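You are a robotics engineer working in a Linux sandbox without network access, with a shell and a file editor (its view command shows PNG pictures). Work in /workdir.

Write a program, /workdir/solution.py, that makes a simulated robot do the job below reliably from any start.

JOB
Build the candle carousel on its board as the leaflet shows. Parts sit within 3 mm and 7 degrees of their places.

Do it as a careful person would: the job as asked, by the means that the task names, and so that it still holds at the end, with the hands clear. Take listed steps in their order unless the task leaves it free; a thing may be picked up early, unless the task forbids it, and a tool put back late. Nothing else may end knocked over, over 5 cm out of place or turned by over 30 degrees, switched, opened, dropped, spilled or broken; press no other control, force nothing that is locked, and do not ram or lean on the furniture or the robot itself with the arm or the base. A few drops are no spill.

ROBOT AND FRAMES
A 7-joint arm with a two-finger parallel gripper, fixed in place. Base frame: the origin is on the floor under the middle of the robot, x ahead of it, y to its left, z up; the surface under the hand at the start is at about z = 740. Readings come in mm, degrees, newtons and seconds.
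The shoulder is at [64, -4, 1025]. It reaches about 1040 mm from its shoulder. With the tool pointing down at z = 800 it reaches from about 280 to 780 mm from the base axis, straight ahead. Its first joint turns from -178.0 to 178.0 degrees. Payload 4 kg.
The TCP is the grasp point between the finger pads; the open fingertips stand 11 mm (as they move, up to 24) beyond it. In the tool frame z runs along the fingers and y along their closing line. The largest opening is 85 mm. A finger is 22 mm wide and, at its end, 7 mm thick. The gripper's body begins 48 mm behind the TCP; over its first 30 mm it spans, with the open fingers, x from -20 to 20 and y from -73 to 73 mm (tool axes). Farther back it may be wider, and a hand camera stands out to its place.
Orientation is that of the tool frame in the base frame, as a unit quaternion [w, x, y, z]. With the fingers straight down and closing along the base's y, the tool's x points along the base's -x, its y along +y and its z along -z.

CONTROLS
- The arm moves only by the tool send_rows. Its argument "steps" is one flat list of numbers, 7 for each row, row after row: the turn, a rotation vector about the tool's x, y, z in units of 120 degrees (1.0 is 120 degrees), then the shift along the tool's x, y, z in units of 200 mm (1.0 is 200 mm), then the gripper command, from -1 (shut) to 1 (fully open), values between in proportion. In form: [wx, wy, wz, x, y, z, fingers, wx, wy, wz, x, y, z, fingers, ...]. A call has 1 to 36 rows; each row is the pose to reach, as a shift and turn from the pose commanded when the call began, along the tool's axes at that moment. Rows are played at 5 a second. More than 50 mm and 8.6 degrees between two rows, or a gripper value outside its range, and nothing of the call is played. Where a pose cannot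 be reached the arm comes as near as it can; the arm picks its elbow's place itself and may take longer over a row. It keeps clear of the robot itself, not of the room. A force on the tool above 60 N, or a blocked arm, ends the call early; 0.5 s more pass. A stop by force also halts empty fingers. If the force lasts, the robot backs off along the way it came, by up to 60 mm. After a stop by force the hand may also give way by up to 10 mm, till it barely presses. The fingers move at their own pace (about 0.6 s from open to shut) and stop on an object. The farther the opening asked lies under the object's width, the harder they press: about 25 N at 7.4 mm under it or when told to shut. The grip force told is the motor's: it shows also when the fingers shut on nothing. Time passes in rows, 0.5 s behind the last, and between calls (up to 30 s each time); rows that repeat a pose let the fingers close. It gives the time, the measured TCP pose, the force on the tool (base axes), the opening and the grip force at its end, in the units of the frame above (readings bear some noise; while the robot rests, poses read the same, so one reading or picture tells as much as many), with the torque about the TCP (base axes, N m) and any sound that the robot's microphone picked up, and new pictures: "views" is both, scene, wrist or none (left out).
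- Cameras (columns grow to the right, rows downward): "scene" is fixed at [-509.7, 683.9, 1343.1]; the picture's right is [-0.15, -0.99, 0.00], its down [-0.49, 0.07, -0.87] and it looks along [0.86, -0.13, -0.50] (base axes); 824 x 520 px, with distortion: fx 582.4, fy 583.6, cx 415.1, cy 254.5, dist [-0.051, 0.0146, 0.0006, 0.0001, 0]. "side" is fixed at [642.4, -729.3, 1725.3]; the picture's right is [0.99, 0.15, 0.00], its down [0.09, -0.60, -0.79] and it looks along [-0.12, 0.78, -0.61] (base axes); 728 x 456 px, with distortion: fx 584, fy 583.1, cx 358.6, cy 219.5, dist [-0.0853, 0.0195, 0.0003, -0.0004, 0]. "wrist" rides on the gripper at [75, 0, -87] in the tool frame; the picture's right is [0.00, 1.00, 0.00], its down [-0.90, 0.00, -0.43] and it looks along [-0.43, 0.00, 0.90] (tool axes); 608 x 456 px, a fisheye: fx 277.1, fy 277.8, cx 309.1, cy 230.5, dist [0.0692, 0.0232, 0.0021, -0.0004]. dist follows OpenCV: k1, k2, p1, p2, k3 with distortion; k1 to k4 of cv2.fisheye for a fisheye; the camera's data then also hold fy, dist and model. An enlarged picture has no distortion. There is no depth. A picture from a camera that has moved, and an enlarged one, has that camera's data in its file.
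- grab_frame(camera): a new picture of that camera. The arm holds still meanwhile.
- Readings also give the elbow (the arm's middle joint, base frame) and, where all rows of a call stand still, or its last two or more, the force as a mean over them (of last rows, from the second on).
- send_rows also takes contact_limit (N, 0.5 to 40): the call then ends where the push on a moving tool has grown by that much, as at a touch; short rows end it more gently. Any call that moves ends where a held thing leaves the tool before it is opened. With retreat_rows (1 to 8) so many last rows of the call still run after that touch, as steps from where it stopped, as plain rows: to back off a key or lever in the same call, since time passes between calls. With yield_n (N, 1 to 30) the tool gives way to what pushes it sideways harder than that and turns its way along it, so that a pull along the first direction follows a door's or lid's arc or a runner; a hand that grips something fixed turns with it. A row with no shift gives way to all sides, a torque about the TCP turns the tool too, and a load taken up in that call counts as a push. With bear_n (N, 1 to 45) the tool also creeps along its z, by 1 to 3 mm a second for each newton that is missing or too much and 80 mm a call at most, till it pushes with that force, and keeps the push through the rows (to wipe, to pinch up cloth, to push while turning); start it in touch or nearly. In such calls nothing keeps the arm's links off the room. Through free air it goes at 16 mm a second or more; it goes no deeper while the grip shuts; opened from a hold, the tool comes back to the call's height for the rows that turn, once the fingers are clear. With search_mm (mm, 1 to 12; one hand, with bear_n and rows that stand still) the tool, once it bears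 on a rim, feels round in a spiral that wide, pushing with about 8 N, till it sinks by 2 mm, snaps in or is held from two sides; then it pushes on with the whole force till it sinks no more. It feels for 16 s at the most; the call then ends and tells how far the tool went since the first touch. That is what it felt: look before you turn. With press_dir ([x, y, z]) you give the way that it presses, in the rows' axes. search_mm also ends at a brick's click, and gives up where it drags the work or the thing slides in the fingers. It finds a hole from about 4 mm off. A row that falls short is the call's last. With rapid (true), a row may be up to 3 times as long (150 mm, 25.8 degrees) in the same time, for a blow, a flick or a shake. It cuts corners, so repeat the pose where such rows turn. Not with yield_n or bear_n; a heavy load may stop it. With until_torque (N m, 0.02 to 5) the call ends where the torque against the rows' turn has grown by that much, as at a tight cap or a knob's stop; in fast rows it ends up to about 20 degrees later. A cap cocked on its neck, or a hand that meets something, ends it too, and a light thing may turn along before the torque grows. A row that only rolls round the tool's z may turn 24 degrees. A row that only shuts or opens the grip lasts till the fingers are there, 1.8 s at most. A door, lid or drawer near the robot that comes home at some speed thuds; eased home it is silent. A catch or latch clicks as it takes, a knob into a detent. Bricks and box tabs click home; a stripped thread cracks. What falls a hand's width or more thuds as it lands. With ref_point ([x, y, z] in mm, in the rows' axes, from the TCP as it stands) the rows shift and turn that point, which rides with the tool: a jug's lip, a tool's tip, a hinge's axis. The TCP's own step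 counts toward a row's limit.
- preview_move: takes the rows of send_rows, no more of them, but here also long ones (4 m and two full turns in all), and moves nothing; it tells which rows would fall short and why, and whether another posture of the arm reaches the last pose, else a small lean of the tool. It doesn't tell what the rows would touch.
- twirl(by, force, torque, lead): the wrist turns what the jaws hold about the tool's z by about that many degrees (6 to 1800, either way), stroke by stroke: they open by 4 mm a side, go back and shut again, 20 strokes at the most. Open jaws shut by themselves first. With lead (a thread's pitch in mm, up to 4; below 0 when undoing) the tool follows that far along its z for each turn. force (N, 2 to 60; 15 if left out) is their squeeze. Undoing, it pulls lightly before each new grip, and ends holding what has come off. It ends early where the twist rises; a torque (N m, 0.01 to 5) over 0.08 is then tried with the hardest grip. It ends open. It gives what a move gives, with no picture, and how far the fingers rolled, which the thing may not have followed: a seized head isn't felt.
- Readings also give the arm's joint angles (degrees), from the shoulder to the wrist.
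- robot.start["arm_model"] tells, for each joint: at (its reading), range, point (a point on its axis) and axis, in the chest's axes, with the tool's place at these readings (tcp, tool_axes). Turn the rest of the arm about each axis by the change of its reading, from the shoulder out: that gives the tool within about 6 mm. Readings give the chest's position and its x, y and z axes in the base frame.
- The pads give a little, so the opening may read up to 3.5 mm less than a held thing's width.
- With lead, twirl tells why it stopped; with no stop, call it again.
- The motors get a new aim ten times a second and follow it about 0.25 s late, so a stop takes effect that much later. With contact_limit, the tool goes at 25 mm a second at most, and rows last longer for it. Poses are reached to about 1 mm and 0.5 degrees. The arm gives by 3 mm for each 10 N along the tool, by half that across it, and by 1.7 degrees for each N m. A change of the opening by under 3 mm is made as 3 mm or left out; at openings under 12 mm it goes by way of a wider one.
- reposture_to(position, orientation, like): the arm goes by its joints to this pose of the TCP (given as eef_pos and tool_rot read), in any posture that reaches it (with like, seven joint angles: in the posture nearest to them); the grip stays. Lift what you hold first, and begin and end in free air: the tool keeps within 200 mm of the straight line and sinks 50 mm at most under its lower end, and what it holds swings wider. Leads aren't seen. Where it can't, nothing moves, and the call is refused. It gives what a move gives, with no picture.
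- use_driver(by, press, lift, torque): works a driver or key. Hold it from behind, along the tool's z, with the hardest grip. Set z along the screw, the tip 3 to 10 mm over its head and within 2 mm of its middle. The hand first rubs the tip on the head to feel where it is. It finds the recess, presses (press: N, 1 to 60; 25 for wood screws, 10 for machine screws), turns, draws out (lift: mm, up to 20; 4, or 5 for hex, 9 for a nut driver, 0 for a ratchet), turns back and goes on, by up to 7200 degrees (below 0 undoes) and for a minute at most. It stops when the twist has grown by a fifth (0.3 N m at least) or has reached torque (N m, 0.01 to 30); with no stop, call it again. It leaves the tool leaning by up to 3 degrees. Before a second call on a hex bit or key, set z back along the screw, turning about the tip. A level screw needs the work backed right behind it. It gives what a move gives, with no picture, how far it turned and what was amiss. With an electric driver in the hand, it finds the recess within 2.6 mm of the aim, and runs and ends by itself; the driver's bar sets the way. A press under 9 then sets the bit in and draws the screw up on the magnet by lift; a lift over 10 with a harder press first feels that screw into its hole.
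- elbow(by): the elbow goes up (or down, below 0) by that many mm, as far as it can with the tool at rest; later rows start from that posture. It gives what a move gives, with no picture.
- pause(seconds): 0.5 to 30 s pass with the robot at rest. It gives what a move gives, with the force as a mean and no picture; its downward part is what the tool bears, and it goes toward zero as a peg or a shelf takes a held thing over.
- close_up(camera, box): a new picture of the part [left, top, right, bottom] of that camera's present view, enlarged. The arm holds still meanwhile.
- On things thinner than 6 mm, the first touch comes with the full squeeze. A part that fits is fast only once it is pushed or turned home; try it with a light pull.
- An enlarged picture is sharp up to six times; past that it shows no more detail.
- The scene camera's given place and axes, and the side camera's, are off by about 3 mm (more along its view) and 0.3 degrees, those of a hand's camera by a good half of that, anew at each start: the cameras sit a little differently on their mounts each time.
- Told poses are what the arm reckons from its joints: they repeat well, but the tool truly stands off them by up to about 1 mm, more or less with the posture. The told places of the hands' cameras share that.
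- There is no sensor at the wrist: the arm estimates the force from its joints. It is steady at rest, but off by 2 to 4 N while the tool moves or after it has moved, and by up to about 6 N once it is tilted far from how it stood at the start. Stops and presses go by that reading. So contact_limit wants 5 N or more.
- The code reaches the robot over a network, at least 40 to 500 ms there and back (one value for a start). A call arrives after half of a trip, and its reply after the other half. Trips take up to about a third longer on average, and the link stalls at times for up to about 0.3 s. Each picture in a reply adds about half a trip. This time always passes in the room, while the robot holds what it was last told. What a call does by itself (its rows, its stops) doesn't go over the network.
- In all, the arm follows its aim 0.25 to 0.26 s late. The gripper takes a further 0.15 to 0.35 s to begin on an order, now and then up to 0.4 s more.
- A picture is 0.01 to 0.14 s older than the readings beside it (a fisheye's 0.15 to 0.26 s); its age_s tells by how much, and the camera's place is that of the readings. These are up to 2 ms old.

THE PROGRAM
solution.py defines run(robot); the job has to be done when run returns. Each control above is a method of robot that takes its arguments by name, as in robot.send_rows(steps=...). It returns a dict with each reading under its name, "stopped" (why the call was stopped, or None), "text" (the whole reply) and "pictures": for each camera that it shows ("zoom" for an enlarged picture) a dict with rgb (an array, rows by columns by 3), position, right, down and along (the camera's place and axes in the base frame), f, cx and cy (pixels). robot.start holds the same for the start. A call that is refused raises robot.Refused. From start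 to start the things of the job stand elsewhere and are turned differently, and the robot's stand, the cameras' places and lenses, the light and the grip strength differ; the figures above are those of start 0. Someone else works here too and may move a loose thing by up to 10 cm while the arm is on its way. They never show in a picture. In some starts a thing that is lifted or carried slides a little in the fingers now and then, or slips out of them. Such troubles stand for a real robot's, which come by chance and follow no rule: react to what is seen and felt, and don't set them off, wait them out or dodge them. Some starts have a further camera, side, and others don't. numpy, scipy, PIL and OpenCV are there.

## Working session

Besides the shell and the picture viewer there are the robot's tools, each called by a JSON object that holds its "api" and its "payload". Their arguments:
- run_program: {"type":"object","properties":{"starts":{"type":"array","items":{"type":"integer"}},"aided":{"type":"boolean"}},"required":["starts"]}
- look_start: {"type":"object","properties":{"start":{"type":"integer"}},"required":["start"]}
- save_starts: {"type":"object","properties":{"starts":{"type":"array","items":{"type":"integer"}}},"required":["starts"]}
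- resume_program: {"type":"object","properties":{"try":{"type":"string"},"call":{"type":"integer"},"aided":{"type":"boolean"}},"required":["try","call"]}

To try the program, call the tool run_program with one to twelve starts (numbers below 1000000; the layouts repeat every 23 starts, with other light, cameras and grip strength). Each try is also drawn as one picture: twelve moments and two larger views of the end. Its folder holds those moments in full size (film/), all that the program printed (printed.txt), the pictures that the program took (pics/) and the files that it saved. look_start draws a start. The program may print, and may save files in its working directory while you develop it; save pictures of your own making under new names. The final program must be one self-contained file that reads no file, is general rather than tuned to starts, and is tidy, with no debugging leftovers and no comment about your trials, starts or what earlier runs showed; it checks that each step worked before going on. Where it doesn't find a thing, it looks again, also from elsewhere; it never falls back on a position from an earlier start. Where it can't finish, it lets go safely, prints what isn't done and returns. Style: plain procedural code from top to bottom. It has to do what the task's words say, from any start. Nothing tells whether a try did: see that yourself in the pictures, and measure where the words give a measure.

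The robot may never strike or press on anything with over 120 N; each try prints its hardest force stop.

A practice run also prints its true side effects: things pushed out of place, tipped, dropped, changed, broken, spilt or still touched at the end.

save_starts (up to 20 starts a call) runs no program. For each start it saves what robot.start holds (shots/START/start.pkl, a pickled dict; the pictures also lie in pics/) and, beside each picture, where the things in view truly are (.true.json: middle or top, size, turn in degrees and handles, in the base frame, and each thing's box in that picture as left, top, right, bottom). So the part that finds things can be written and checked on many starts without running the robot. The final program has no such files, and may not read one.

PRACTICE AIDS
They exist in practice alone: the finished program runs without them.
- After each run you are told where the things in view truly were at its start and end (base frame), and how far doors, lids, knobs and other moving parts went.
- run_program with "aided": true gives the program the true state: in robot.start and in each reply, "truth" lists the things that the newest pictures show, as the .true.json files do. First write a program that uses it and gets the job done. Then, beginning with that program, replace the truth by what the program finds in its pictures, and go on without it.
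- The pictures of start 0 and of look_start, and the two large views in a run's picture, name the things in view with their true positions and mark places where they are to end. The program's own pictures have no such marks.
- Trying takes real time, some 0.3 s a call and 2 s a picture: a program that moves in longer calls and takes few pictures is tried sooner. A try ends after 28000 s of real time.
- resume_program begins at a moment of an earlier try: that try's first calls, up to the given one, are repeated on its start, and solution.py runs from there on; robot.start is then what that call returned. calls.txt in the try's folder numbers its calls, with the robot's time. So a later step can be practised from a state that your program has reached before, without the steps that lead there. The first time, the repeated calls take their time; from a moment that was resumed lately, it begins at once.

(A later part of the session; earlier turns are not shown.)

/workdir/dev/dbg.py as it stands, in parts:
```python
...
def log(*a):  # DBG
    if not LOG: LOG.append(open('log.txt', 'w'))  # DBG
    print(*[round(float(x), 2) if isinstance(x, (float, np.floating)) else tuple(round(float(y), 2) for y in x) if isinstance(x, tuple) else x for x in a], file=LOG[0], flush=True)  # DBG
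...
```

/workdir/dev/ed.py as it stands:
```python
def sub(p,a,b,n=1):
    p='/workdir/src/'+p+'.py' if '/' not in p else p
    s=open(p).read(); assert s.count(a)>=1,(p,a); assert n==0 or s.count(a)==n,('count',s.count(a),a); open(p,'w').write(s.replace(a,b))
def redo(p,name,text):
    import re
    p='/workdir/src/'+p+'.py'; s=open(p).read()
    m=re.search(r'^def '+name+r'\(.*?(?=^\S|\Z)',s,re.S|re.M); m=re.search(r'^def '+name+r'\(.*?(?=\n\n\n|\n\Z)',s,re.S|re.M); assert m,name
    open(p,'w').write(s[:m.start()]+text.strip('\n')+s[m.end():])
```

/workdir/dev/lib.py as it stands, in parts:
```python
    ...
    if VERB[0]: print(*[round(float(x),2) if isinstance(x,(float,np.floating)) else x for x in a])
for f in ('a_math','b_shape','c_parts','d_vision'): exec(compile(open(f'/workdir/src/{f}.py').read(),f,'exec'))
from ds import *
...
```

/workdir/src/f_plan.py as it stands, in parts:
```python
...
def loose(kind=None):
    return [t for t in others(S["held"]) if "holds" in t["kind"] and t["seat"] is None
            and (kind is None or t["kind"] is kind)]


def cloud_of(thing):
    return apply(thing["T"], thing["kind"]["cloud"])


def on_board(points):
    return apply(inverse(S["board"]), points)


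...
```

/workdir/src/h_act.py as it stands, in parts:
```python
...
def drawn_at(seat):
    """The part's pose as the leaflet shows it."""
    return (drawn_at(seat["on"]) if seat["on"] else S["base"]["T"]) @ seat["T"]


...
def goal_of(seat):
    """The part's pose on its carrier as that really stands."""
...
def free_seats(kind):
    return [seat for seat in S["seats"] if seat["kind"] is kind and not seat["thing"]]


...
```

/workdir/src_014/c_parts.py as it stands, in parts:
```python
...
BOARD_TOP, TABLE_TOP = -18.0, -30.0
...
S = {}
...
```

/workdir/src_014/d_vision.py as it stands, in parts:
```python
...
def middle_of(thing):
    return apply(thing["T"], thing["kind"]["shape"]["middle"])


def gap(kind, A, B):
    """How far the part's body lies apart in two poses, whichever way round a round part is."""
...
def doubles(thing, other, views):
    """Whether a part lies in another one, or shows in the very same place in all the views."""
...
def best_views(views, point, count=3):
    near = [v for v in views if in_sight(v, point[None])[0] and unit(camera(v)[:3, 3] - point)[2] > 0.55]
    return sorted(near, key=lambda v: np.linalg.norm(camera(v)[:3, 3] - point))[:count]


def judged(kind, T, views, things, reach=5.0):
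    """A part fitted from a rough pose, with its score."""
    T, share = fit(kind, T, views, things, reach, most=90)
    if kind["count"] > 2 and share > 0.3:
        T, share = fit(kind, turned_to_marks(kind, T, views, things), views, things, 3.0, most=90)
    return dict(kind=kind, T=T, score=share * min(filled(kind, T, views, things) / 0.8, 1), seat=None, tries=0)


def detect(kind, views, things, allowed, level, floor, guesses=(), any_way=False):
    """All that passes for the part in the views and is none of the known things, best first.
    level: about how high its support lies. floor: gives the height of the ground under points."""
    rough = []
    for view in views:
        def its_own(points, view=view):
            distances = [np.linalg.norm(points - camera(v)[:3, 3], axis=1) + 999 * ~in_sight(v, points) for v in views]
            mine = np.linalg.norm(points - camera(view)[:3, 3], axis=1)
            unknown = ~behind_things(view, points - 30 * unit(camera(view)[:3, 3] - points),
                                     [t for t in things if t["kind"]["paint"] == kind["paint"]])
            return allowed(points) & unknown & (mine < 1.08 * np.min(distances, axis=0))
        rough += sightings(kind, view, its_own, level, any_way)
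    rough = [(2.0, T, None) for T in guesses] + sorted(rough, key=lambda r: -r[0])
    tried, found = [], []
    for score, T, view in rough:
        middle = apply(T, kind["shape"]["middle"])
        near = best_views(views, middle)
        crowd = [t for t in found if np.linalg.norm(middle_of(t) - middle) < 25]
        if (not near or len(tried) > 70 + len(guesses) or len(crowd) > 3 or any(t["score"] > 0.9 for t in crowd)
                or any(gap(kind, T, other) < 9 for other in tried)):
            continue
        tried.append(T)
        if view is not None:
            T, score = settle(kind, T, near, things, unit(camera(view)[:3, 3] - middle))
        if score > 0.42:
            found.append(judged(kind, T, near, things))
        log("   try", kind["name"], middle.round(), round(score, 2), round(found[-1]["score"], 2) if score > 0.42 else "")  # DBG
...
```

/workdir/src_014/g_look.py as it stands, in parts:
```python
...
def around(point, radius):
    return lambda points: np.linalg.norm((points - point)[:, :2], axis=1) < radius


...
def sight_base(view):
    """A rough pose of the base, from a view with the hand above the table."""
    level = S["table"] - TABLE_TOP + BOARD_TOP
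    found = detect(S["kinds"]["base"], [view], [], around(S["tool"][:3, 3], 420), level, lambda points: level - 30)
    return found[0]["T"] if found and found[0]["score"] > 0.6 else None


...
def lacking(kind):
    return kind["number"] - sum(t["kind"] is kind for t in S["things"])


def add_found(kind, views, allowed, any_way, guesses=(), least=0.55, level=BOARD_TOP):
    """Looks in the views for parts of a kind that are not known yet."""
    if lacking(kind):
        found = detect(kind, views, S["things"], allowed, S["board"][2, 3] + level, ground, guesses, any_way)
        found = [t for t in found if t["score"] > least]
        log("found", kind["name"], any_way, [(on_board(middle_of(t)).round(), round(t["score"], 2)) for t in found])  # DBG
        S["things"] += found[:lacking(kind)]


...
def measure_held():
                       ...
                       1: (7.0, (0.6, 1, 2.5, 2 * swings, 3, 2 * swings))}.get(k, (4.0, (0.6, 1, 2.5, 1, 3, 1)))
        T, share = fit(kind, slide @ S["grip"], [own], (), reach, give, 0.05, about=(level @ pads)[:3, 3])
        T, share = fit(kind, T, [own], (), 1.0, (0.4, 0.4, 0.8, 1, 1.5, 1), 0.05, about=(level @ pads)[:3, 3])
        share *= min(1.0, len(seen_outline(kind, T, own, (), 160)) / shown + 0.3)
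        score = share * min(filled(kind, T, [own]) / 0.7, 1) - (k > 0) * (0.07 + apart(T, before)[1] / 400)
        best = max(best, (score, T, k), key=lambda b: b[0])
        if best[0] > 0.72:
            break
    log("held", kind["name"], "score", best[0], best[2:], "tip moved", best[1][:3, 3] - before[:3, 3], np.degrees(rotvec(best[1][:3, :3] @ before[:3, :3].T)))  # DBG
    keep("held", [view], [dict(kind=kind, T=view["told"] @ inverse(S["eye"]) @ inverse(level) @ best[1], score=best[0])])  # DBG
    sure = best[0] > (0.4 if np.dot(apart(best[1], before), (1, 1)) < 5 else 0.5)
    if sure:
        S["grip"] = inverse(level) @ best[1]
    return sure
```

```bash
cd /workdir && for f in runs/0{09,10,11,12,13,14}_start*/log.txt; do awk -v f=$f '/^plan /{plan=$2; n=0; t0=""; step=""} /^last look/{step="grasp"} /^reading/{t=$2; r=$0; n++} /^held /{if(t0=="")t0=t; step="held"} /^travel/{if(step=="held")step="travel"; else if(step=="travel")step="travel2"} /lined up/{step="lineup"} /^DROP/{step="DROP"} /slipped/{if(step!="DROP"){split(r,a,"]"); print f, plan, step, (t0==""?"lift":t-t0), a[1]}}' $f; done | sed 's/runs\///; s/\/log.txt//'
```

```text
012_start1 tealight grasp lift reading 118.2 [279.76 238.66 815.3 
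012_start1 tealight grasp lift reading 161.9 [278.96 238.46 814.1 
012_start1 spindle travel 2.8 reading 884.8 [193.36 481.46 910.1 
012_start3 tealight grasp lift reading 258.9 [268.47 317.82 808.2 
012_start4 tealight travel 2.1 reading 105.9 [380.54 354.91 841.3 
012_start9 tealight travel 4 reading 163.4 [416.8  506.79 865.1 
012_start9 tealight travel 2.5 reading 253.4 [209.6  508.69 840.  
012_start9 beam travel 3.9 reading 673.0 [451.3  302.19 962.4 
012_start9 vane grasp lift reading 885.5 [358.9  559.29 827.6 
012_start9 vane lineup 35.9 reading 1022.0 [ 418.8   334.09 1034.8 
012_start9 vane travel 2.9 reading 1255.3 [253.6  613.49 986.  
013_start13 tealight grasp lift reading 147.2 [101.26 418.37 809.2 
013_start13 vane grasp lift reading 787.0 [294.06 550.67 818.9 
013_start17 tealight grasp lift reading 170.8 [131.47 577.82 810.7 
013_start6 spindle grasp lift reading 585.8 [481.23 368.24 814.  
014_start25 tealight grasp lift reading 140.2 [310.24 274.84 815.4 
014_start25 spindle grasp lift reading 829.3 [ 595.54 -255.56  816.5 
014_start31 tealight travel 2 reading 729.2 [170.87 485.   863.7 
014_start34 hub lineup 20.1 reading 1146.8 [ 420.98  436.96 1012.2 
014_start40 hub lineup 19.2 reading 1093.6 [360.04 430.17 980.8 
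```

```bash
cd /workdir && for s in 31 42; do echo "== $s"; dev/lg2 014_start$s | grep -vE "^(held|inspect|built)" | head -70 | cut -c1-140; done
```

```text
== 31

eye [75.07 -0.06 -87.62 0.27 1. ]
base [385.59 400.41 769.95] -44.9 0.89 [1.36 1.04 -0.62] [-0.01 0.09 0.03] #1 #2
=== seat tealight go 1 t 54.1 cpu 49.92
plan tealight 0.97 (0.71, 0.15, 0.1) spare 10.0 tilts 0.1 0.01 tcp in part [-0. 0. 32.91]
DROP tealight [-8. -3. 46.] tilt 0.37 t 113.3
TROUBLE the tealight has slipped out of the fingers #6
=== seat tealight go 2 t 131.6 cpu 52.96
plan tealight 0.83 (0.71, 0.01, 0.1) spare 10.0 tilts 0.13 0.01 tcp in part [-0. 0. 32.91]
insert tealight (0.0, 0.0) height -0.09 force [1.3, 1.0, 3.3] side [0.56 -0.34]
=== seat tealight go 1 t 166.8 cpu 54.37
plan tealight 1.62 (1.14, 0.3, 0.18) spare 10.0 tilts 19.04 14.99 tcp in part [-1.67 0. 34.54]
DROP tealight [-207. -176. -1.] tilt 26.5 t 190.4
TROUBLE the tealight has slipped out of the fingers #15
=== seat tealight go 2 t 221.1 cpu 57.21
plan tealight 1.58 (1.14, 0.3, 0.15) spare 10.0 tilts 18.77 14.99 tcp in part [-1.67 0. 34.54]
DROP tealight [-50. 50. 15.] tilt 0.06 t 253.2
insert tealight (0.0, 0.0) height 0.02 force [0.1, 0.2, 3.7] side [0.26 0.19]
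=== seat tealight go 1 t 265.0 cpu 59.05
plan tealight 0.91 (0.56, 0.01, 0.35) spare 10.0 tilts 0.63 0.01 tcp in part [-0. 0. 31.41]
DROP tealight [-51. -50. 71.] tilt 0.19 t 290.2
TROUBLE the tealight has slipped out of the fingers #27 #28
=== seat tealight go 2 t 366.3 cpu 67.59
plan tealight 0.83 (0.71, 0.0, 0.11) spare 10.0 tilts 0.36 0.01 tcp in part [-0. 0. 32.91]
insert tealight (0.0, 0.0) height 4.63 force [0.0, 1.0, 2.7] side [-0.21 0.22]
TROUBLE no room to set the tealight in as it is held
TROUBLE no place to lay the tealight down
TROUBLE no place to lay the tealight down
=== seat tealight go 3 t 427.6 cpu 70.56
plan tealight 0.91 (0.56, 0.0, 0.35) spare 10.0 tilts 0.51 0.01 tcp in part [-0. 0. 31.41]
DROP tealight [-50. -49. 51.] tilt 0.38 t 448.1
TROUBLE the tealight has slipped out of the fingers #45
=== seat tealight go 4 t 484.4 cpu 74.48
plan tealight 0.84 (0.71, 0.01, 0.11) spare 10.0 tilts 0.25 0.01 tcp in part [-0. 0. 32.91]
insert tealight (0.0, 0.0) height 5.77 force [1.7, 0.5, 2.0] side [-0.53 0.45]
insert tealight (0.0, 0.0) height 6.83 force [1.1, 0.2, 1.9] side [-1.02 0.81]
TROUBLE no room to set the tealight in as it is held
laid tealight 0.85
=== seat tealight go 5 t 541.4 cpu 77.22
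plan tealight 0.84 (0.71, 0.01, 0.11) spare 10.0 tilts 0.21 0.01 tcp in part [-0. 0. 32.91]
insert tealight (0.0, 0.0) height 6.22 force [1.0, 0.7, 1.7] side [0.76 0.1 ]
insert tealight (0.0, 0.0) height 6.65 force [0.5, -0.2, 1.4] side [-0.26 -0.35]
TROUBLE no room to set the tealight in as it is held
laid tealight -0.39
=== seat tealight go 6 t 600.1 cpu 79.59
plan tealight 0.83 (0.71, 0.0, 0.11) spare 10.0 tilts 0.22 0.01 tcp in part [-0. 0. 32.91]
insert tealight (0.0, 0.0) height 5.79 force [0.8, 1.7, 1.9] side [0. -0.1]
TROUBLE no room to set the tealight in as it is held
laid tealight 1.08
=== seat tealight go 7 t 648.5 cpu 81.85
plan tealight 1.69 (0.36, 0.01, 1.32) spare 10.0 tilts 0.38 0.01 tcp in part [-0. 0. 25.91]
DROP tealight [-224. -98. 57.] tilt 0.11 t 671.2
TROUBLE the tealight has slipped out of the fingers #76
=== seat tealight go 8 t 705.5 cpu 87.21
plan tealight 0.9 (0.56, 0.0, 0.34) spare 10.0 tilts 0.27 0.01 tcp in part [-0. 0. 31.41]
TROUBLE the tealight has slipped out of the fingers #83
=== seat tealight go 9 t 758.2 cpu 90.47
plan tealight 0.89 (0.56, 0.0, 0.34) spare 10.0 tilts 0.48 0.01 tcp in part [-0. 0. 31.41]
insert tealight (0.0, 0.0) height 6.55 force [1.3, 0.5, 1.4] side [-0.38 -0.09]
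insert tealight (0.0, 0.0) height 7.34 force [1.8, 0.3, 1.2] side [0.67 0.53]
TROUBLE no room to set the tealight in as it is held
TROUBLE no place to lay the tealight down
TROUBLE no place to lay the tealight down
=== seat tealight go 10 t 826.7 cpu 93.75
plan tealight 0.83 (0.71, 0.01, 0.11) spare 10.0 tilts 0.39 0.01 tcp in part [-0. 0. 32.91]
insert tealight (0.0, 0.0) height 4.6 force [0.8, 0.1, 1.5] side [-0.24 -0.45]
TROUBLE no room to set the tealight in as it is held
laid tealight 0.19
=== seat tealight go 11 t 873.0 cpu 96.03
plan tealight 0.88 (0.56, 0.01, 0.31) spare 10.0 tilts 0.35 0.01 tcp in part [-0. 0. 31.41]
== 42

eye [75.15 -0.03 -87.82 0.78 0.67]
base [457.09 400.53 770.57] -44.96 0.91 [0.15 -0.12 0.72] [0.02 -0. -0.01] #1 #2
=== seat tealight go 1 t 58.2 cpu 53.54
plan tealight 0.8 (0.71, 0.01, 0.08) spare 10.0 tilts 0.25 0.01 tcp in part [-0. 0. 32.91]
DROP tealight [50. 50. 45.] tilt 0.06 t 119.3
TROUBLE the tealight has slipped out of the fingers #6 #7
=== seat tealight go 2 t 180.3 cpu 59.89
plan tealight 0.81 (0.71, 0.01, 0.08) spare 10.0 tilts 0.54 0.01 tcp in part [-0. 0. 32.91]
insert tealight (0.0, 0.0) height 5.42 force [-0.7, -0.4, 4.0] side [0.29 0.06]
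TROUBLE no room to set the tealight in as it is held
TROUBLE no place to lay the tealight down
TROUBLE no place to lay the tealight down
=== seat tealight go 3 t 240.9 cpu 63.72
plan tealight 0.84 (0.71, 0.05, 0.08) spare 10.0 tilts 0.08 0.01 tcp in part [-0. 0. 32.91]
insert tealight (0.0, 0.0) height 6.12 force [0.2, -0.2, 3.4] side [-0.38 0.35]
insert tealight (0.0, 0.0) height 6.99 force [-0.4, -0.3, 2.6] side [1.12 0.29]
TROUBLE no room to set the tealight in as it is held
TROUBLE no place to lay the tealight down
TROUBLE no place to lay the tealight down
=== seat tealight go 4 t 298.4 cpu 66.91
plan tealight 0.81 (0.71, 0.01, 0.08) spare 10.0 tilts 0.21 0.01 tcp in part [-0. 0. 32.91]
insert tealight (0.0, 0.0) height 5.8 force [-1.3, -0.3, 2.2] side [-0.53 0.06]
insert tealight (0.0, 0.0) height 7.66 force [-0.6, 0.3, 1.3] side [0.33 0.5 ]
TROUBLE no room to set the tealight in as it is held
laid tealight 2.44
=== seat tealight go 5 t 364.8 cpu 69.24
plan tealight 1.97 (0.36, 0.0, 1.61) spare 10.0 tilts 0.28 0.01 tcp in part [-0. 0. 25.91]
laid tealight 0.31
=== seat tealight go 6 t 403.4 cpu 72.38
plan tealight 0.83 (0.71, 0.03, 0.08) spare 10.0 tilts 0.44 0.01 tcp in part [-0. 0. 32.91]
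insert tealight (0.0, 0.0) height 6.89 force [0.4, -0.6, 2.6] side [0.51 0.58]
insert tealight (0.0, 0.0) height 14.69 force [-0.5, 0.3, 0.3] side [1.36 2.08]
TROUBLE no room to set the tealight in as it is held
TROUBLE no place to lay the tealight down
TROUBLE no place to lay the tealight down
=== seat tealight go 7 t 465.0 cpu 74.81
plan tealight 0.84 (0.71, 0.04, 0.09) spare 10.0 tilts 7.21 0.01 tcp in part [-0. 0. 32.91]
insert tealight (0.0, 0.0) height -1.25 force [-2.0, 1.2, 8.9] side [1.18 1.25]
seated tealight share 0.08 painted 0.77 off [0.18 -0.46 0.22] tilt 0.17 yaw 0.0 #47
seated tealight share 0.13 painted 0.68 off [0.46 -0.37 -0.37] tilt 0.55 yaw 0.09 #48
seated tealight share 0.12 painted 0.63 off [0.06 0.17 -1.33] tilt 0.84 yaw -0.03 #49
TROUBLE the tealight does not sit right
=== seat tealight go 8 t 514.3 cpu 77.59
plan tealight 1.86 (0.36, 0.01, 1.5) spare 10.0 tilts 0.3 0.01 tcp in part [-0. 0. 25.91]
laid tealight 0.36
=== seat tealight go 9 t 555.7 cpu 81.41
plan tealight 1.5 (1.14, 0.14, 0.23) spare 10.0 tilts 9.26 14.99 tcp in part [-1.67 0. 34.54]
insert tealight (0.0, 0.0) height -2.18 force [-0.4, 0.2, 8.2] side [1.04 1.06]
seated tealight share 0.13 painted 0.46 off [0.64 0.1 0.02] tilt 0.57 yaw -0.03 #59
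seated tealight share 0.12 painted 0.52 off [0.51 -0.18 -0.37] tilt 0.45 yaw 0.05 #60
seated tealight share 0.13 painted 0.54 off [0.53 -0.15 -0.3 ] tilt 0.37 yaw 0.02 #61
TROUBLE the tealight does not sit right #62 #63
=== seat tealight go 10 t 667.4 cpu 90.88
plan tealight 0.83 (0.71, 0.01, 0.11) spare 10.0 tilts 0.28 0.01 tcp in part [-0. 0. 32.91]
insert tealight (0.0, 0.0) height 6.16 force [-1.9, 0.5, 3.0] side [0.32 -0.36]
DROP tealight [49. 49. 23.] tilt 0.07 t 705.4
insert tealight (0.0, 0.0) height 2.13 force [-1.6, 0.5, 3.4] side [1.06 1.74]
TROUBLE the tealight sits badly in the fingers
laid tealight -0.5
=== seat tealight go 11 t 749.0 cpu 96.42
plan tealight 0.81 (0.71, 0.0, 0.1) spare 10.0 tilts 0.37 0.02 tcp in part [-0. 0. 32.91]
insert tealight (0.0, 0.0) height 7.19 force [-1.4, 0.6, 3.0] side [0.7 -0.11]
insert tealight (0.0, 0.0) height 11.65 force [-1.7, 0.8, -0.5] side [-0.12 -0.03]
TROUBLE no room to set the tealight in as it is held
TROUBLE no place to lay the tealight down
TROUBLE no place to lay the tealight down
=== seat tealight go 12 t 806.1 cpu 99.04
plan tealight 0.81 (0.71, 0.01, 0.09) spare 10.0 tilts 0.27 0.02 tcp in part [-0. 0. 32.91]
insert tealight (0.0, 0.0) height 5.76 force [-1.7, 2.2, 3.6] side [0.84 0.54]
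```

```bash
cd /workdir && for f in runs/014_start*/log.txt; do awk -v f=${f:9:7} '/^DROP/{if(d!="")print f,d,"-> ??"; d=$0; k=$2; sub(/ t [0-9.]+$/,"",d); sub(/^DROP /,"",d); n=0} /^TROUBLE/{n++} /^inspect/{if(d!="" && $2==k){s=$0; sub(/^inspect [a-z]+ /,"",s); sub(/ moved.*/,"",s); print f,d,"->",s; d=""}} END{if(d!="")print f,d,"-> ??"}' $f; done | sed 's/  */ /g; s/\[ /[/g; s/\([0-9]\)\.[0-9]* /\1 /g; s/\([0-9]\)\.[0-9]*\]/\1]/g; s/start//; s/ score.*//' | sort -k2,2 -s | cut -c1-100
```

```text
23 beam [8 -3 168] tilt 0 -> [177 -206 -9] tilt 102
27 beam [160 -119 19] tilt 2 -> [161 -120 -11] tilt 2
27 beam [1 0 150] tilt 0 -> [127 -28 1] tilt 89
39 beam [-1 -1 150] tilt 0 -> ??
40 beam [139 -118 0] tilt 0 -> [138 -118 -11] tilt 0
40 beam [88 -60 171] tilt 0 -> [98 -42 6] tilt 12
30 hub [-105 -45 172] tilt 0 -> [-120 -54 18] tilt 20
30 hub [-46 -14 234] tilt 1 -> ??
34 hub [-83 -20 194] tilt 0 -> [-192 -154 9 ] tilt 0
34 hub [0 0 224] tilt 0 -> ??
40 hub [1 0 228] tilt 0 -> [-254 -78 22] tilt 50
40 hub [-279 -72 31] tilt 90 -> [-286 -81 0] tilt 129
40 hub [-287 -82 22] tilt 129 -> [-272 -70 12] tilt 90
40 hub [1 1 232] tilt 0 -> [271 7 -4] tilt 120
25 post [235 114 128] tilt 0 -> [235 114 62] tilt 0
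25 post [235 114 187] tilt 0 -> [235 114 62 ] tilt 0
27 post [-66 0 86] tilt 0 -> [-66 0 59] tilt 0
30 post [235 115 150] tilt 0 -> [234 115 63] tilt 0
34 post [170 115 93] tilt 0 -> [169 114 62 ] tilt 0
39 post [72 88 167] tilt 0 -> [71 88 53] tilt 0
25 spindle [386 39 45] tilt 87 -> [365 59 -12] tilt 88
25 spindle [372 44 35] tilt 84 -> [495 72 2] tilt 73
28 spindle [416 -5 39] tilt 83 -> [413 -21 -17] tilt 83
30 spindle [126 -11 178] tilt 88 -> [80 99 2 ] tilt 91
30 spindle [197 -99 144] tilt 83 -> [171 -65 -4] tilt 83
34 spindle [280 -20 7] tilt 83 -> [280 -20 -5] tilt 83
34 spindle [123 77 207] tilt 73 -> [238 4 -0] tilt 87
40 spindle [217 -51 110] tilt 88 -> [211 -41 -0] tilt 88
25 tealight [-164 -145 72] tilt 0 -> [-164 -146 -8] tilt 0
25 tealight [-143 -78 72] tilt 0 -> [-138 -83 1] tilt 46
26 tealight [-116 -48 45] tilt 20 -> [-112 -46 -7] tilt 0
26 tealight [51 51 5] tilt 0 -> [-266 -112 -7] tilt 0
26 tealight [-197 -31 71] tilt 0 -> [-186 -48 18] tilt 89
28 tealight [36 -45 64] tilt 1 -> [36 -45 9] tilt 0
31 tealight [-8 -3 46] tilt 0 -> [-7 -2 9] tilt 0
31 tealight [-207 -176 -1] tilt 26 -> [-207 -176 -13] tilt 26
31 tealight [-50 50 15] tilt 0 -> [-292 -34 -8] tilt 0
31 tealight [-51 -50 71] tilt 0 -> [-356 -90 -8] tilt 0
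31 tealight [-50 -49 51] tilt 0 -> [-49 -49 20] tilt 0
31 tealight [-224 -98 57] tilt 0 -> [-223 -97 -8] tilt 0
37 tealight [-133 -148 13] tilt 0 -> [-132 -148 -7] tilt 0
37 tealight [-99 -79 48] tilt 0 -> [-98 -79 -7] tilt 0
37 tealight [-369 -162 10] tilt 0 -> [-368 -162 -7] tilt 0
42 tealight [50 50 45] tilt 0 -> [-207 -125 -9] tilt 0
42 tealight [49 49 23] tilt 0 -> [115 -125 -9] tilt 0
23 tree [104 25 138] tilt 42 -> [129 -11 -5] tilt 96
23 tree [0 -31 106] tilt 0 -> [0 -31 45] tilt 0
23 tree [0 -32 98] tilt 0 -> [0 -31 45] tilt 0
28 tree [327 60 100] tilt 0 -> [334 10 -5] tilt 96
30 tree [352 122 104] tilt 0 -> [352 122 20] tilt 0
34 tree [-53 108 58] tilt 99 -> [-90 275 -17] tilt 96
39 tree [173 242 54] tilt 95 -> [172 245 -17 ] tilt 96
39 tree [27 14 106] tilt 0 -> [14 72 12] tilt 98
39 tree [63 15 95] tilt 0 -> [63 13 38] tilt 0
39 tree [-27 13 149] tilt 0 -> [-27 15 44] tilt 0
40 tree [15 188 65] tilt 97 -> [31 231 -17] tilt 96
40 tree [188 -142 126] tilt 0 -> [156 -133 -0] tilt 79
40 tree [157 -133 80] tilt 79 -> [155 -136 -0] tilt 78
40 tree [84 -52 134] tilt 52 -> [101 -88 -5] tilt 96
37 turntable [46 -3 62] tilt 0 -> [45 -2 17] tilt 179
39 turntable [140 -6 61] tilt 0 -> [141 -7 6] tilt 0
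28 vane [-217 82 29] tilt 2 -> [-226 83 1] tilt 91
28 vane [-154 129 35] tilt 80 -> [-152 134 -6] tilt 80
40 vane [60 42 230] tilt 0 -> [88 48 4] tilt 32
40 vane [294 -158 239] tilt 37 -> [-216 83 -1] tilt 2
```

```bash
cd /workdir && dev/lg 014_start37 | grep -A14 "^DROP turntable" | cut -c1-170; grep -A60 "^DROP turntable" runs/014_start37/log.txt | grep -E "^(found|   try)" | cut -c1-200 | head -20; ls runs/014_start37/keep | sed -n 28,40p; python dev/show.py 014_start37 37 38 f=0.8 c=3
```

```text
DROP turntable [46. -3. 62.] tilt 0.41 t 392.8
TROUBLE the turntable has slipped out of the fingers #44
built base share 0.6 moved [0.07 0.44 0.29] [0. -0. 0.06] yaw 0.12 at [-0.26 0.13 0.71] tilt 0.02 #45
seated tealight share 0.89 painted 0.87 off [-0.32 0.41 0.76] tilt 1.95 yaw 0.12 #46
seated tealight share 0.95 painted 0.89 off [0.31 -1.2 1.02] tilt 1.46 yaw 0.57 #47
seated tealight share 0.94 painted 0.91 off [0.12 -0.56 1.11] tilt 1.36 yaw 0.29 #48
seated tealight share 0.94 painted 0.9 off [0.39 0.28 0.68] tilt 0.6 yaw -0.07 #49
=== seat turntable go 2 t 427.3 cpu 61.27
inspect turntable [45.53 -2.63 17.59] tilt 179.91 score 0.78 0.79 moved 1.04 #50
plan turntable 10.29 (2.45, 1.07, 6.77) spare 10.0 tilts 45.06 44.99 tcp in part [11.99 0. -12.56]
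last look turntable painted 0.65 share 0.77 moved 0.42 #51
TROUBLE the fingers missed the turntable
=== seat turntable go 3 t 450.5 cpu 63.7
inspect turntable [45.63 -2.6 17.64] tilt 179.79 score 0.77 0.79 moved 0.44 #52
plan turntable 10.31 (2.45, 1.32, 6.54) spare 10.0 tilts 44.87 44.99 tcp in part [-5.99 -10.38 -12.56]
   try turntable [503.  20. 775.] 0.73 0.67
   try turntable [502.  20. 777.] 0.62 0.68
   try turntable [502.  19. 777.] 0.65 0.67
   try turntable [501.  16. 777.] 0.7 0.68
found turntable True [(array([46., -2., 18.]), np.float64(0.68))]
028_inspect.pkl
029_last.pkl
030_search.pkl
031_built.pkl
032_seated.pkl
033_seated.pkl
034_seated.pkl
035_inspect.pkl
036_last.pkl
037_held.pkl
038_built.pkl
039_held.pkl
040_seated.pkl
```

```bash
cd /workdir && python dev/show.py 014_start37 50 51 50r 51r f=0.7 c=3
```

```text
(no output)
```

View /workdir/v/s.png

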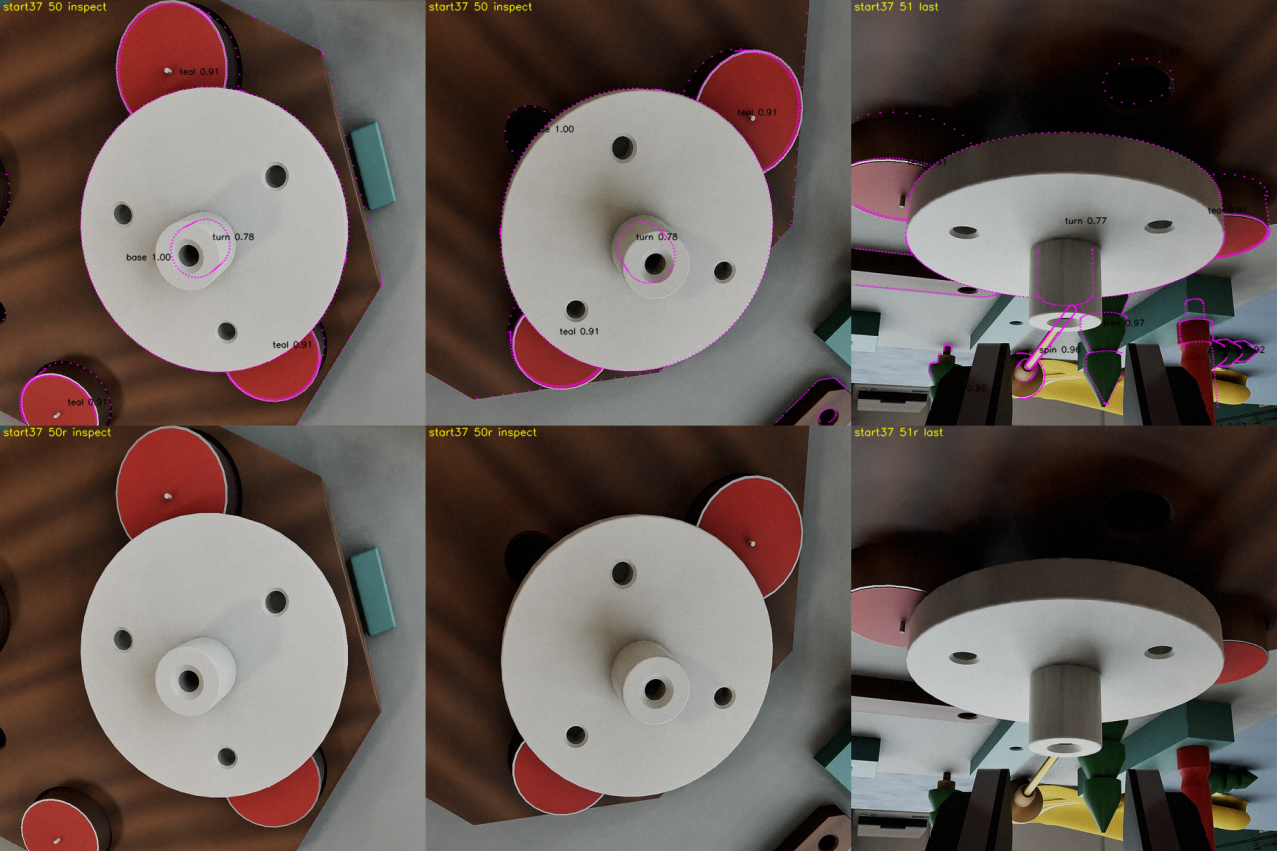

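```bash
cd /workdir && dev/lg 014_start26 | grep -A40 "^DROP tealight .-197" | grep -vE "^(built|seated|held)" | cut -c1-150 | head -36; echo; dev/lg 014_start23 | grep -A30 "^DROP beam" | grep -vE "^(built|seated|held| turn)" | cut -c1-150 | head -14; ls runs/014_start23/keep | grep search | tail -5
```

```text
DROP tealight [-197. -31. 71.] tilt 0.46 t 286.1
TROUBLE the tealight has slipped out of the fingers #22
=== seat tealight go 2 t 318.1 cpu 74.55
inspect tealight [-186.53 -48.08 18.24] tilt 89.13 score 0.57 0.59 moved 1.64 #25
inspect tealight [-186.44 -48.04 18.11] tilt 89.01 score 0.53 0.54 moved 1.57 #26 #27
TROUBLE the tealight is not where it was seen #28 #29
=== seat tealight go 3 t 405.8 cpu 80.43
inspect tealight [-352.6 -97.74 -8.18] tilt 0.2 score 0.91 0.93 moved 3.79 #30
plan tealight 1.1 (0.71, 0.01, 0.37) spare 10.0 tilts 0.2 0.02 tcp in part [-0. 0. 32.91]
last look tealight painted 0.9 share 0.91 moved 0.24 #31
insert tealight (0.0, 0.0) height -0.0 force [-0.3, -0.1, 3.4] side [0.24 0.34]
=== seat tealight go 1 t 459.1 cpu 81.84
inspect tealight [-356.4 -176.11 -12.58] tilt 27.12 score 0.91 0.93 moved 1.26 #36
plan tealight 2.04 (0.98, 0.7, 0.35) spare 10.0 tilts 27.12 0.02 tcp in part [-0. 0. 34.41]
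last look tealight painted 0.88 share 0.9 moved 0.3 #37
insert tealight (0.0, 0.0) height 0.38 force [0.2, -0.3, 6.0] side [0.22 0.36]
=== seat tealight go 1 t 503.6 cpu 83.56 #42
=== seat tealight go 5 t 554.0 cpu 86.34 #43
=== seat tealight go 9 t 602.1 cpu 89.54 #44
=== seat tealight go 13 t 649.8 cpu 92.34 #45

DROP beam [8. -3. 168.] tilt 0.29 t 934.0
TROUBLE the beam has slipped out of the fingers #126
 scanned 0.64 0.64 -0.0
179_search.pkl
183_search.pkl
187_search.pkl
190_search.pkl
193_search.pkl
```

```bash
cd /workdir && python dev/show.py 014_start26 26 014_start23 126r f=0.7 c=3
```

```text
(no output)
```

View /workdir/v/s.png

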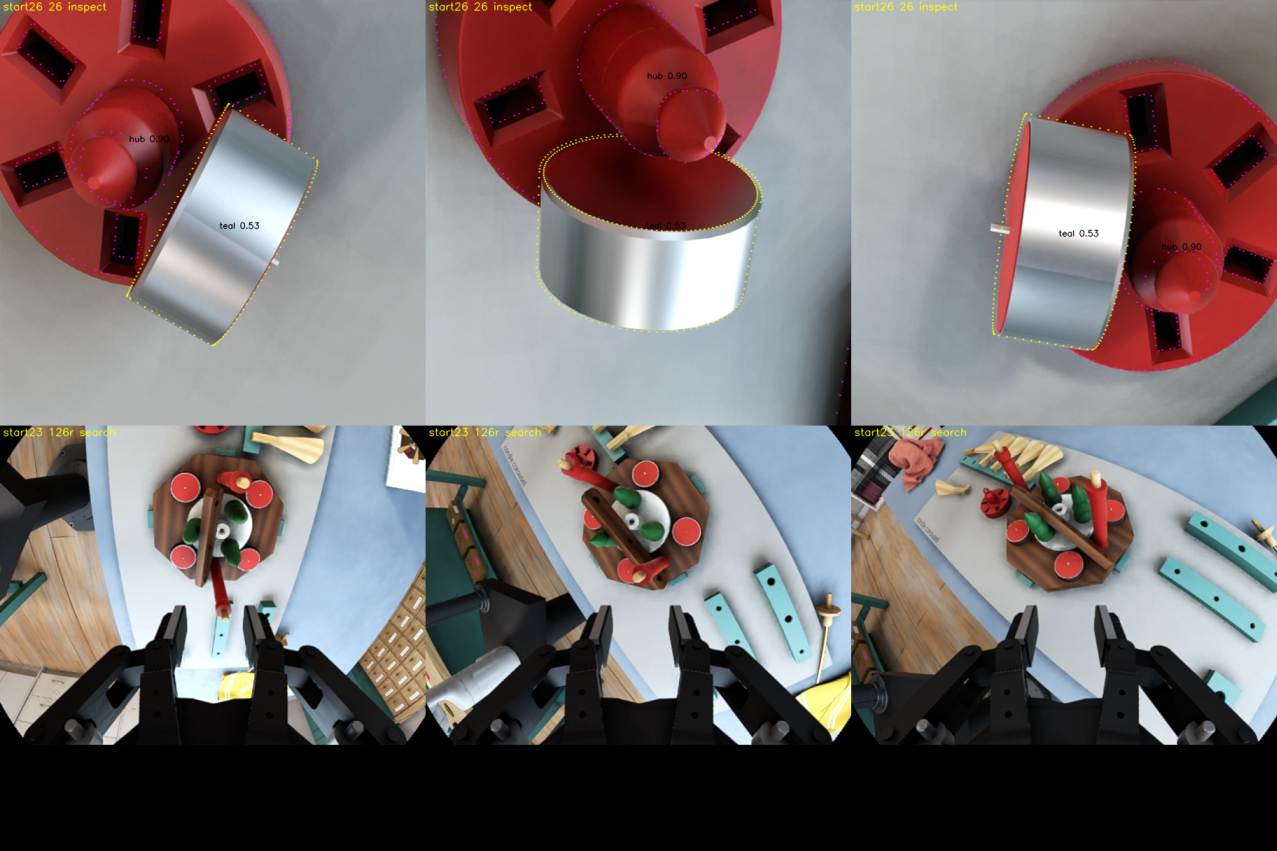

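```bash
cd /workdir && dev/lg2 014_start40 | awk '/^DROP hub/{p=1} p' | grep -vE "^(built|seated| scanned)" | sed 's/ tcp in part.*//; s/ cpu.*//; s/tip moved//' | cut -c1-120 | head -75
```

```text
DROP hub [1. 0. 228.] tilt 0.1 t 1081.9
TROUBLE the hub has slipped out of the fingers #202 #203
=== seat hub go 2 t 1168.9
inspect hub [-254.22 -78.57 22.73] tilt 50.92 score 0.66 0.69 moved 1.56 #222
inspect hub [-254.18 -78.76 22.74] tilt 50.98 score 0.66 0.68 moved 1.5 #223
plan hub 1.86 (0.54, 0.04, 1.29) spare 10.0 tilts 6.21 44.7
last look hub painted 0.9 share 0.67 moved 0.21 #224
TROUBLE the fingers missed the hub
=== seat hub go 3 t 1215.8
inspect hub [-253.88 -79.65 22.63] tilt 53.11 score 0.46 0.49 moved 2.08 #225
inspect hub [-253.64 -79.64 22.49] tilt 52.92 score 0.45 0.49 moved 2.16 #226 #227
TROUBLE the hub is not where it was seen
=== seat hub go 4 t 1227.0
inspect hub [-269.68 -55.27 -0.15] tilt 129.22 score 0.97 0.99 moved 1.05 #228
plan hub 7.7 (1.83, 0.06, 5.81) spare 10.0 tilts 10.05 30.0
held hub score 0.83 (0.0,)  [-0.06 0.17 -0.05] [-0.17 -0.41 0.21] #230
held hub score 0.86 (0.0,)  [-0.02 -0.1 0.29] [0. 0.19 0.17] #231
laid hub 1.05
=== seat hub go 5 t 1268.6
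inspect hub [-278.66 -71.71 13.29] tilt 89.98 score 0.92 0.94 moved 2.49 #232
plan hub 3.07 (0.54, 1.26, 1.27) spare 10.0 tilts 44.98 44.7
DROP hub [-279. -72. 31.] tilt 90.29 t 1291.3
TROUBLE the hub has slipped out of the fingers #234
=== seat hub go 6 t 1326.7
inspect hub [-286.32 -81.12 0.47] tilt 129.31 score 0.97 0.98 moved 2.1 #253
plan hub 7.16 (0.52, 1.25, 5.39) spare 10.0 tilts 39.47 14.99
DROP hub [-287. -82. 22.] tilt 129.16 t 1364.4
TROUBLE the hub has slipped out of the fingers #255
=== seat hub go 7 t 1399.5
inspect hub [-272.45 -70.69 12.69] tilt 90.12 score 0.89 0.91 moved 0.91 #274
plan hub 3.09 (0.54, 1.26, 1.29) spare 10.0 tilts 45.2 44.7
held hub score 0.93 (0.0,)  [-0.22 0.28 0.73] [-0.02 0.68 0.3 ] #276
DROP hub [1. 1. 232.] tilt 0.35 t 1444.1
TROUBLE the hub has slipped out of the fingers #277
=== seat hub go 8 t 1483.3
inspect hub [271.77 7.71 -4.31] tilt 120.49 score 0.0 0.03 moved 1.34 #296 #297
TROUBLE the hub is not where it was seen #298
=== seat hub go 9 t 1518.2
inspect hub [73.48 -22.07 46.72] tilt 88.18 score 0.05 0.1 moved 4.82 #299 #300
TROUBLE the hub is not where it was seen #301
=== seat hub go 10 t 1537.4
inspect hub [18.58 7.6 147.41] tilt 120.63 score 0.9 0.9 moved 1.3 #302
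plan hub 5.81 (1.83, 2.12, 1.85) spare 10.0 tilts 60.73 59.7
held hub score 0.58 (0.0,)  [-0.03 0.17 1.36] [0.15 -0.33 0.24] #304
held hub score 0.19 (5.0,)  [0.14 -0.27 12.43] [0.04 0.38 0.01] #306
held hub score 0.17 (0.0,)  [0.06 0.08 -0.83] [0.01 0.44 -0. ] #307
TROUBLE the hub sits badly in the fingers
held hub score 0.26 (11.0,)  [-1.28 -0.05 -9.81] [0.01 38.97 -0.01] #308
laid hub 2.58
=== seat hub go 11 t 1606.2
inspect hub [193.2 -54.46 15.31] tilt 88.62 score 0.15 0.15 moved 3.56 #309 #310
TROUBLE the hub is not where it was seen
=== seat hub go 12 t 1612.2
inspect hub [189.09 -54.95 8.79] tilt 0.15 score 0.96 0.98 moved 1.02 #311
plan hub 0.56 (0.35, 0.02, 0.19) spare 10.0 tilts 0.15 0.73
held hub score 0.9 (0.0,)  [0.02 0.09 -0.27] [0.08 -0.11 0.31] #313
held hub score 0.87 (0.0,)  [0.09 -0.01 -0.12] [0.06 0.1 0.09] #315
insert hub (0.0, 0.0) height 1.08 force [-0.5, 1.8, 3.9] side [0.2 0.83]
=== seat vane go 1 t 1656.2
inspect vane [-125.04 83.56 -1.02] tilt 2.46 score 0.95 0.96 moved 1.58 #318
plan vane 1.27 (0.48, 0.54, 0.24) spare 10.0 tilts 2.46 0.31
held vane score 0.95 (0.0,)  [0.01 0.13 0.27] [-0.4 0.29 -0.15] #320
DROP vane [60. 42. 230.] tilt 0.49 t 1688.8
TROUBLE the vane has slipped out of the fingers #321
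=== seat vane go 2 t 1740.2
inspect vane [88.47 48.75 4.99] tilt 32.19 score 0.95 0.97 moved 1.17 #343
plan vane 4.12 (0.67, 3.18, 0.28) spare 10.0 tilts 42.71 14.64
held vane score 0.9 (0.0,)  [0.48 0.76 0.39] [-1.3 1.96 -1.05] #345
TROUBLE no clear way for the hand
held vane score 0.84 (0.0,)  [0.19 -0.01 0.74] [-0.66 0.39 -0.26] #346
laid vane -0.02
=== seat vane go 3 t 1813.9
inspect vane [197.21 -97.64 -11.38] tilt 36.63 score 0.93 0.95 moved 2.44 #347
plan vane 1.9 (0.59, 1.03, 0.28) spare 10.0 tilts 42.66 14.64
held vane score 0.93 (0.0,)  [0.03 0.38 0.83] [-1.19 1.5 -0.26] #349
```

```bash
cd /workdir && dev/lg2 014_start28 | grep -B7 -A8 "no room to lay" | grep -vE "^(built|seated| scanned)" | sed 's/ cpu.*//; s/tip moved//' | cut -c1-130 | head -24; echo; dev/lg2 014_start25 | awk '/^DROP spindle/{p=1} p' | grep -vE "^(built|seated| scanned)" | sed 's/ cpu.*//; s/tip moved//' | cut -c1-130 | head -34
```

```text
=== seat vane go 2 t 1203.4
inspect vane [-226.92 83.48 1.76] tilt 91.14 score 0.92 0.93 moved 2.05 #173
plan vane 8.65 (1.3, 1.9, 5.44) spare 5.0 tilts 13.03 49.5 tcp in part [11.85 -24.83 6. ]
held vane score 0.96 (0.0,)  [0.04 -0.2 -0.72] [-1.64 -0.24 -0.41] #175
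TROUBLE no room to lay the vane down
held vane score 0.96 (0.0,)  [0.12 -0.11 0.67] [-0.02 0.43 0.18] #176
laid vane 0.67
=== seat vane go 3 t 1290.9
inspect vane [-153.98 126.77 -7.2 ] tilt 80.21 score 0.92 0.92 moved 0.72 #177
plan vane 7.32 (1.59, 0.41, 5.32) spare 10.0 tilts 23.21 49.5 tcp in part [16.68 -26.12 6. ]
held vane score 0.72 (0.0,)  [-0.02 -0.18 0.09] [-0.1 0.13 -0.11] #179
DROP vane [-154. 129. 35.] tilt 80.36 t 1333.6
TROUBLE the vane has slipped out of the fingers #180

DROP spindle [386. 39. 45.] tilt 87.96 t 910.4
TROUBLE the spindle has slipped out of the fingers #151
=== seat spindle go 3 t 950.7
inspect spindle [365.13 59.62 -12.03] tilt 88.13 score 0.91 0.92 moved 2.23 #169
plan spindle 4.38 (0.28, 0.76, 3.34) spare 10.0 tilts 30.05 6.56 tcp in part [-19.64 0. 162.5 ]
held spindle score 0.96 (0.0,)  [-0.22 -0.15 -0.39] [0.09 0.09 0.02] #171
DROP spindle [372. 44. 35.] tilt 84.18 t 1000.2
TROUBLE the spindle has slipped out of the fingers #172 #173
=== seat spindle go 4 t 1093.4
=== seat spindle go 8 t 1142.6
=== seat spindle go 12 t 1190.9
=== seat spindle go 16 t 1241.1
inspect spindle [495.97 72.39 2.69] tilt 73.77 score 0.23 0.23 moved 20.05 #194 #195
TROUBLE the spindle is not where it was seen #196 #197
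```

```bash
cd /workdir && cat dev/ed.py; cat > /tmp/e1.py <<'EOF'
exec(open('/workdir/dev/ed.py').read())
# detection over several areas
sub('d_vision','''def detect(kind, views, things, allowed, level, floor, guesses=(), any_way=False):
    """All that passes for the part in the views and is none of the known things, best first.
    level: about how high its support lies. floor: gives the height of the ground under points."""
    rough = []
    for view in views:
        def its_own(points, view=view):''','''def detect(kind, views, things, areas, floor, guesses=(), any_way=False):
    """All that passes for the part in the views and is none of the known things, best first.
    areas: pairs of a test for the points to search and about how high the part's support lies there.
    floor: gives the height of the ground under points."""
    rough = []
    for view, (allowed, level) in itertools.product(views, areas):
        def its_own(points, view=view, allowed=allowed):''')
sub('d_vision','len(tried) > 70 + len(guesses)','len(tried) > 55 + 15 * len(areas) + len(guesses)')
sub('g_look','''[view], [], around(S["tool"][:3, 3], 420), level, lambda points: level - 30)''','''[view], [], [(around(S["tool"][:3, 3], 420), level)], lambda points: level - 30)''')
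redo('g_look','add_found','''def add_found(kind, views, allowed, any_way, guesses=(), least=0.55, on_top=False):
    """Looks in the views for parts of a kind that are not known yet; with on_top, also on what is built.
    What has failed a close look before counts for less."""
    if lacking(kind):
        B = S["board"]
        top = max([0] + [on_board(cloud_of(t))[:, 2].max() for t in S["things"] if t["seat"] and on_top])
        areas = [(allowed, B[2, 3] + BOARD_TOP)] + [(around(B[:3, 3], 130), B[2, 3] + z) for z in np.arange(10, top, 40)]
        found = detect(kind, views, S["things"], areas, ground, guesses, any_way)
        for thing in found:
            thing["score"] -= 0.08 * sum(t["kind"] is kind and gap(kind, t["T"], thing["T"]) < 15 for t in S["struck"])
        found = sorted((t for t in found if t["score"] > least), key=lambda t: -t["score"])
        log("found", kind["name"], any_way, [(on_board(middle_of(t)).round(), round(t["score"], 2)) for t in found])  # DBG
        S["things"] += found[:lacking(kind)]


def add_fallen_in(kind, views):
    """Looks in the free seats for a missing part, which may have fallen into one of them."""
    for seat in free_seats(kind):
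        near = best_views(views, drawn_at(seat)[:3, 3])
        if lacking(kind) and seat["begun"] and near:
            found = judged(kind, goal_of(seat), near, S["things"], 8.0)
            log("in seat?", kind["name"], found["score"], gap(kind, found["T"], goal_of(seat)))  # DBG
            if found["score"] > 0.55 and not any(doubles(found, other, near) for other in loose()):
                S["things"].append(found)
''')
EOF
python /tmp/e1.py; grep -n "add_found\|detect(" src/*.py dev/*.py | cut -c1-150
```

```text
def sub(p,a,b,n=1):
    p='/workdir/src/'+p+'.py' if '/' not in p else p
    s=open(p).read(); assert s.count(a)>=1,(p,a); assert n==0 or s.count(a)==n,('count',s.count(a),a); open(p,'w').write(s.replace(a,b))
def redo(p,name,text):
    import re
    p='/workdir/src/'+p+'.py'; s=open(p).read()
    m=re.search(r'^def '+name+r'\(.*?(?=^\S|\Z)',s,re.S|re.M); m=re.search(r'^def '+name+r'\(.*?(?=\n\n\n|\n\Z)',s,re.S|re.M); assert m,name
    open(p,'w').write(s[:m.start()]+text.strip('\n')+s[m.end():])
src/d_vision.py:392:def detect(kind, views, things, areas, floor, guesses=(), any_way=False):
src/g_look.py:33:    found = detect(S["kinds"]["base"], [view], [], [(around(S["tool"][:3, 3], 420), level)], lambda points: level - 30)
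src/g_look.py:107:def add_found(kind, views, allowed, any_way, guesses=(), least=0.55, on_top=False):
src/g_look.py:114:        found = detect(kind, views, S["things"], areas, ground, guesses, any_way)
src/g_look.py:148:        add_found(kind, views, on_table, False, in_racks(kind), 0.66)
src/g_look.py:150:        add_found(kind, views, on_table, True, least=0.45)
src/g_look.py:162:    add_found(kind, views, around(point, 300), True)
src/g_look.py:165:        add_found(kind, views, around(S["board"][:3, 3], 130), True, level=level)
src/g_look.py:183:            add_found(thing["kind"], views, around(middle_of(thing), 160), True, [thing["T"]], 0.66)
src/g_look.py:248:    add_found(kind, wide, around(middle_of(thing), 160), True)
dev/t_det.py:15:        t=time.time(); r=detect(K[n],vs,things,allowed,B[2,3]-18,G.get(n,())); things+=r[:c]
dev/t_plan.py:18:            if 'holds' in k: add_found(k,vs,on_table,False,in_racks(k))
dev/t_survey.py:7:    for kind in kinds: add_found(kind, views, on_table, False, in_racks(kind), 0.66)
dev/t_survey.py:9:    for kind in kinds: add_found(kind, views, on_table, True, least=0.45)
```

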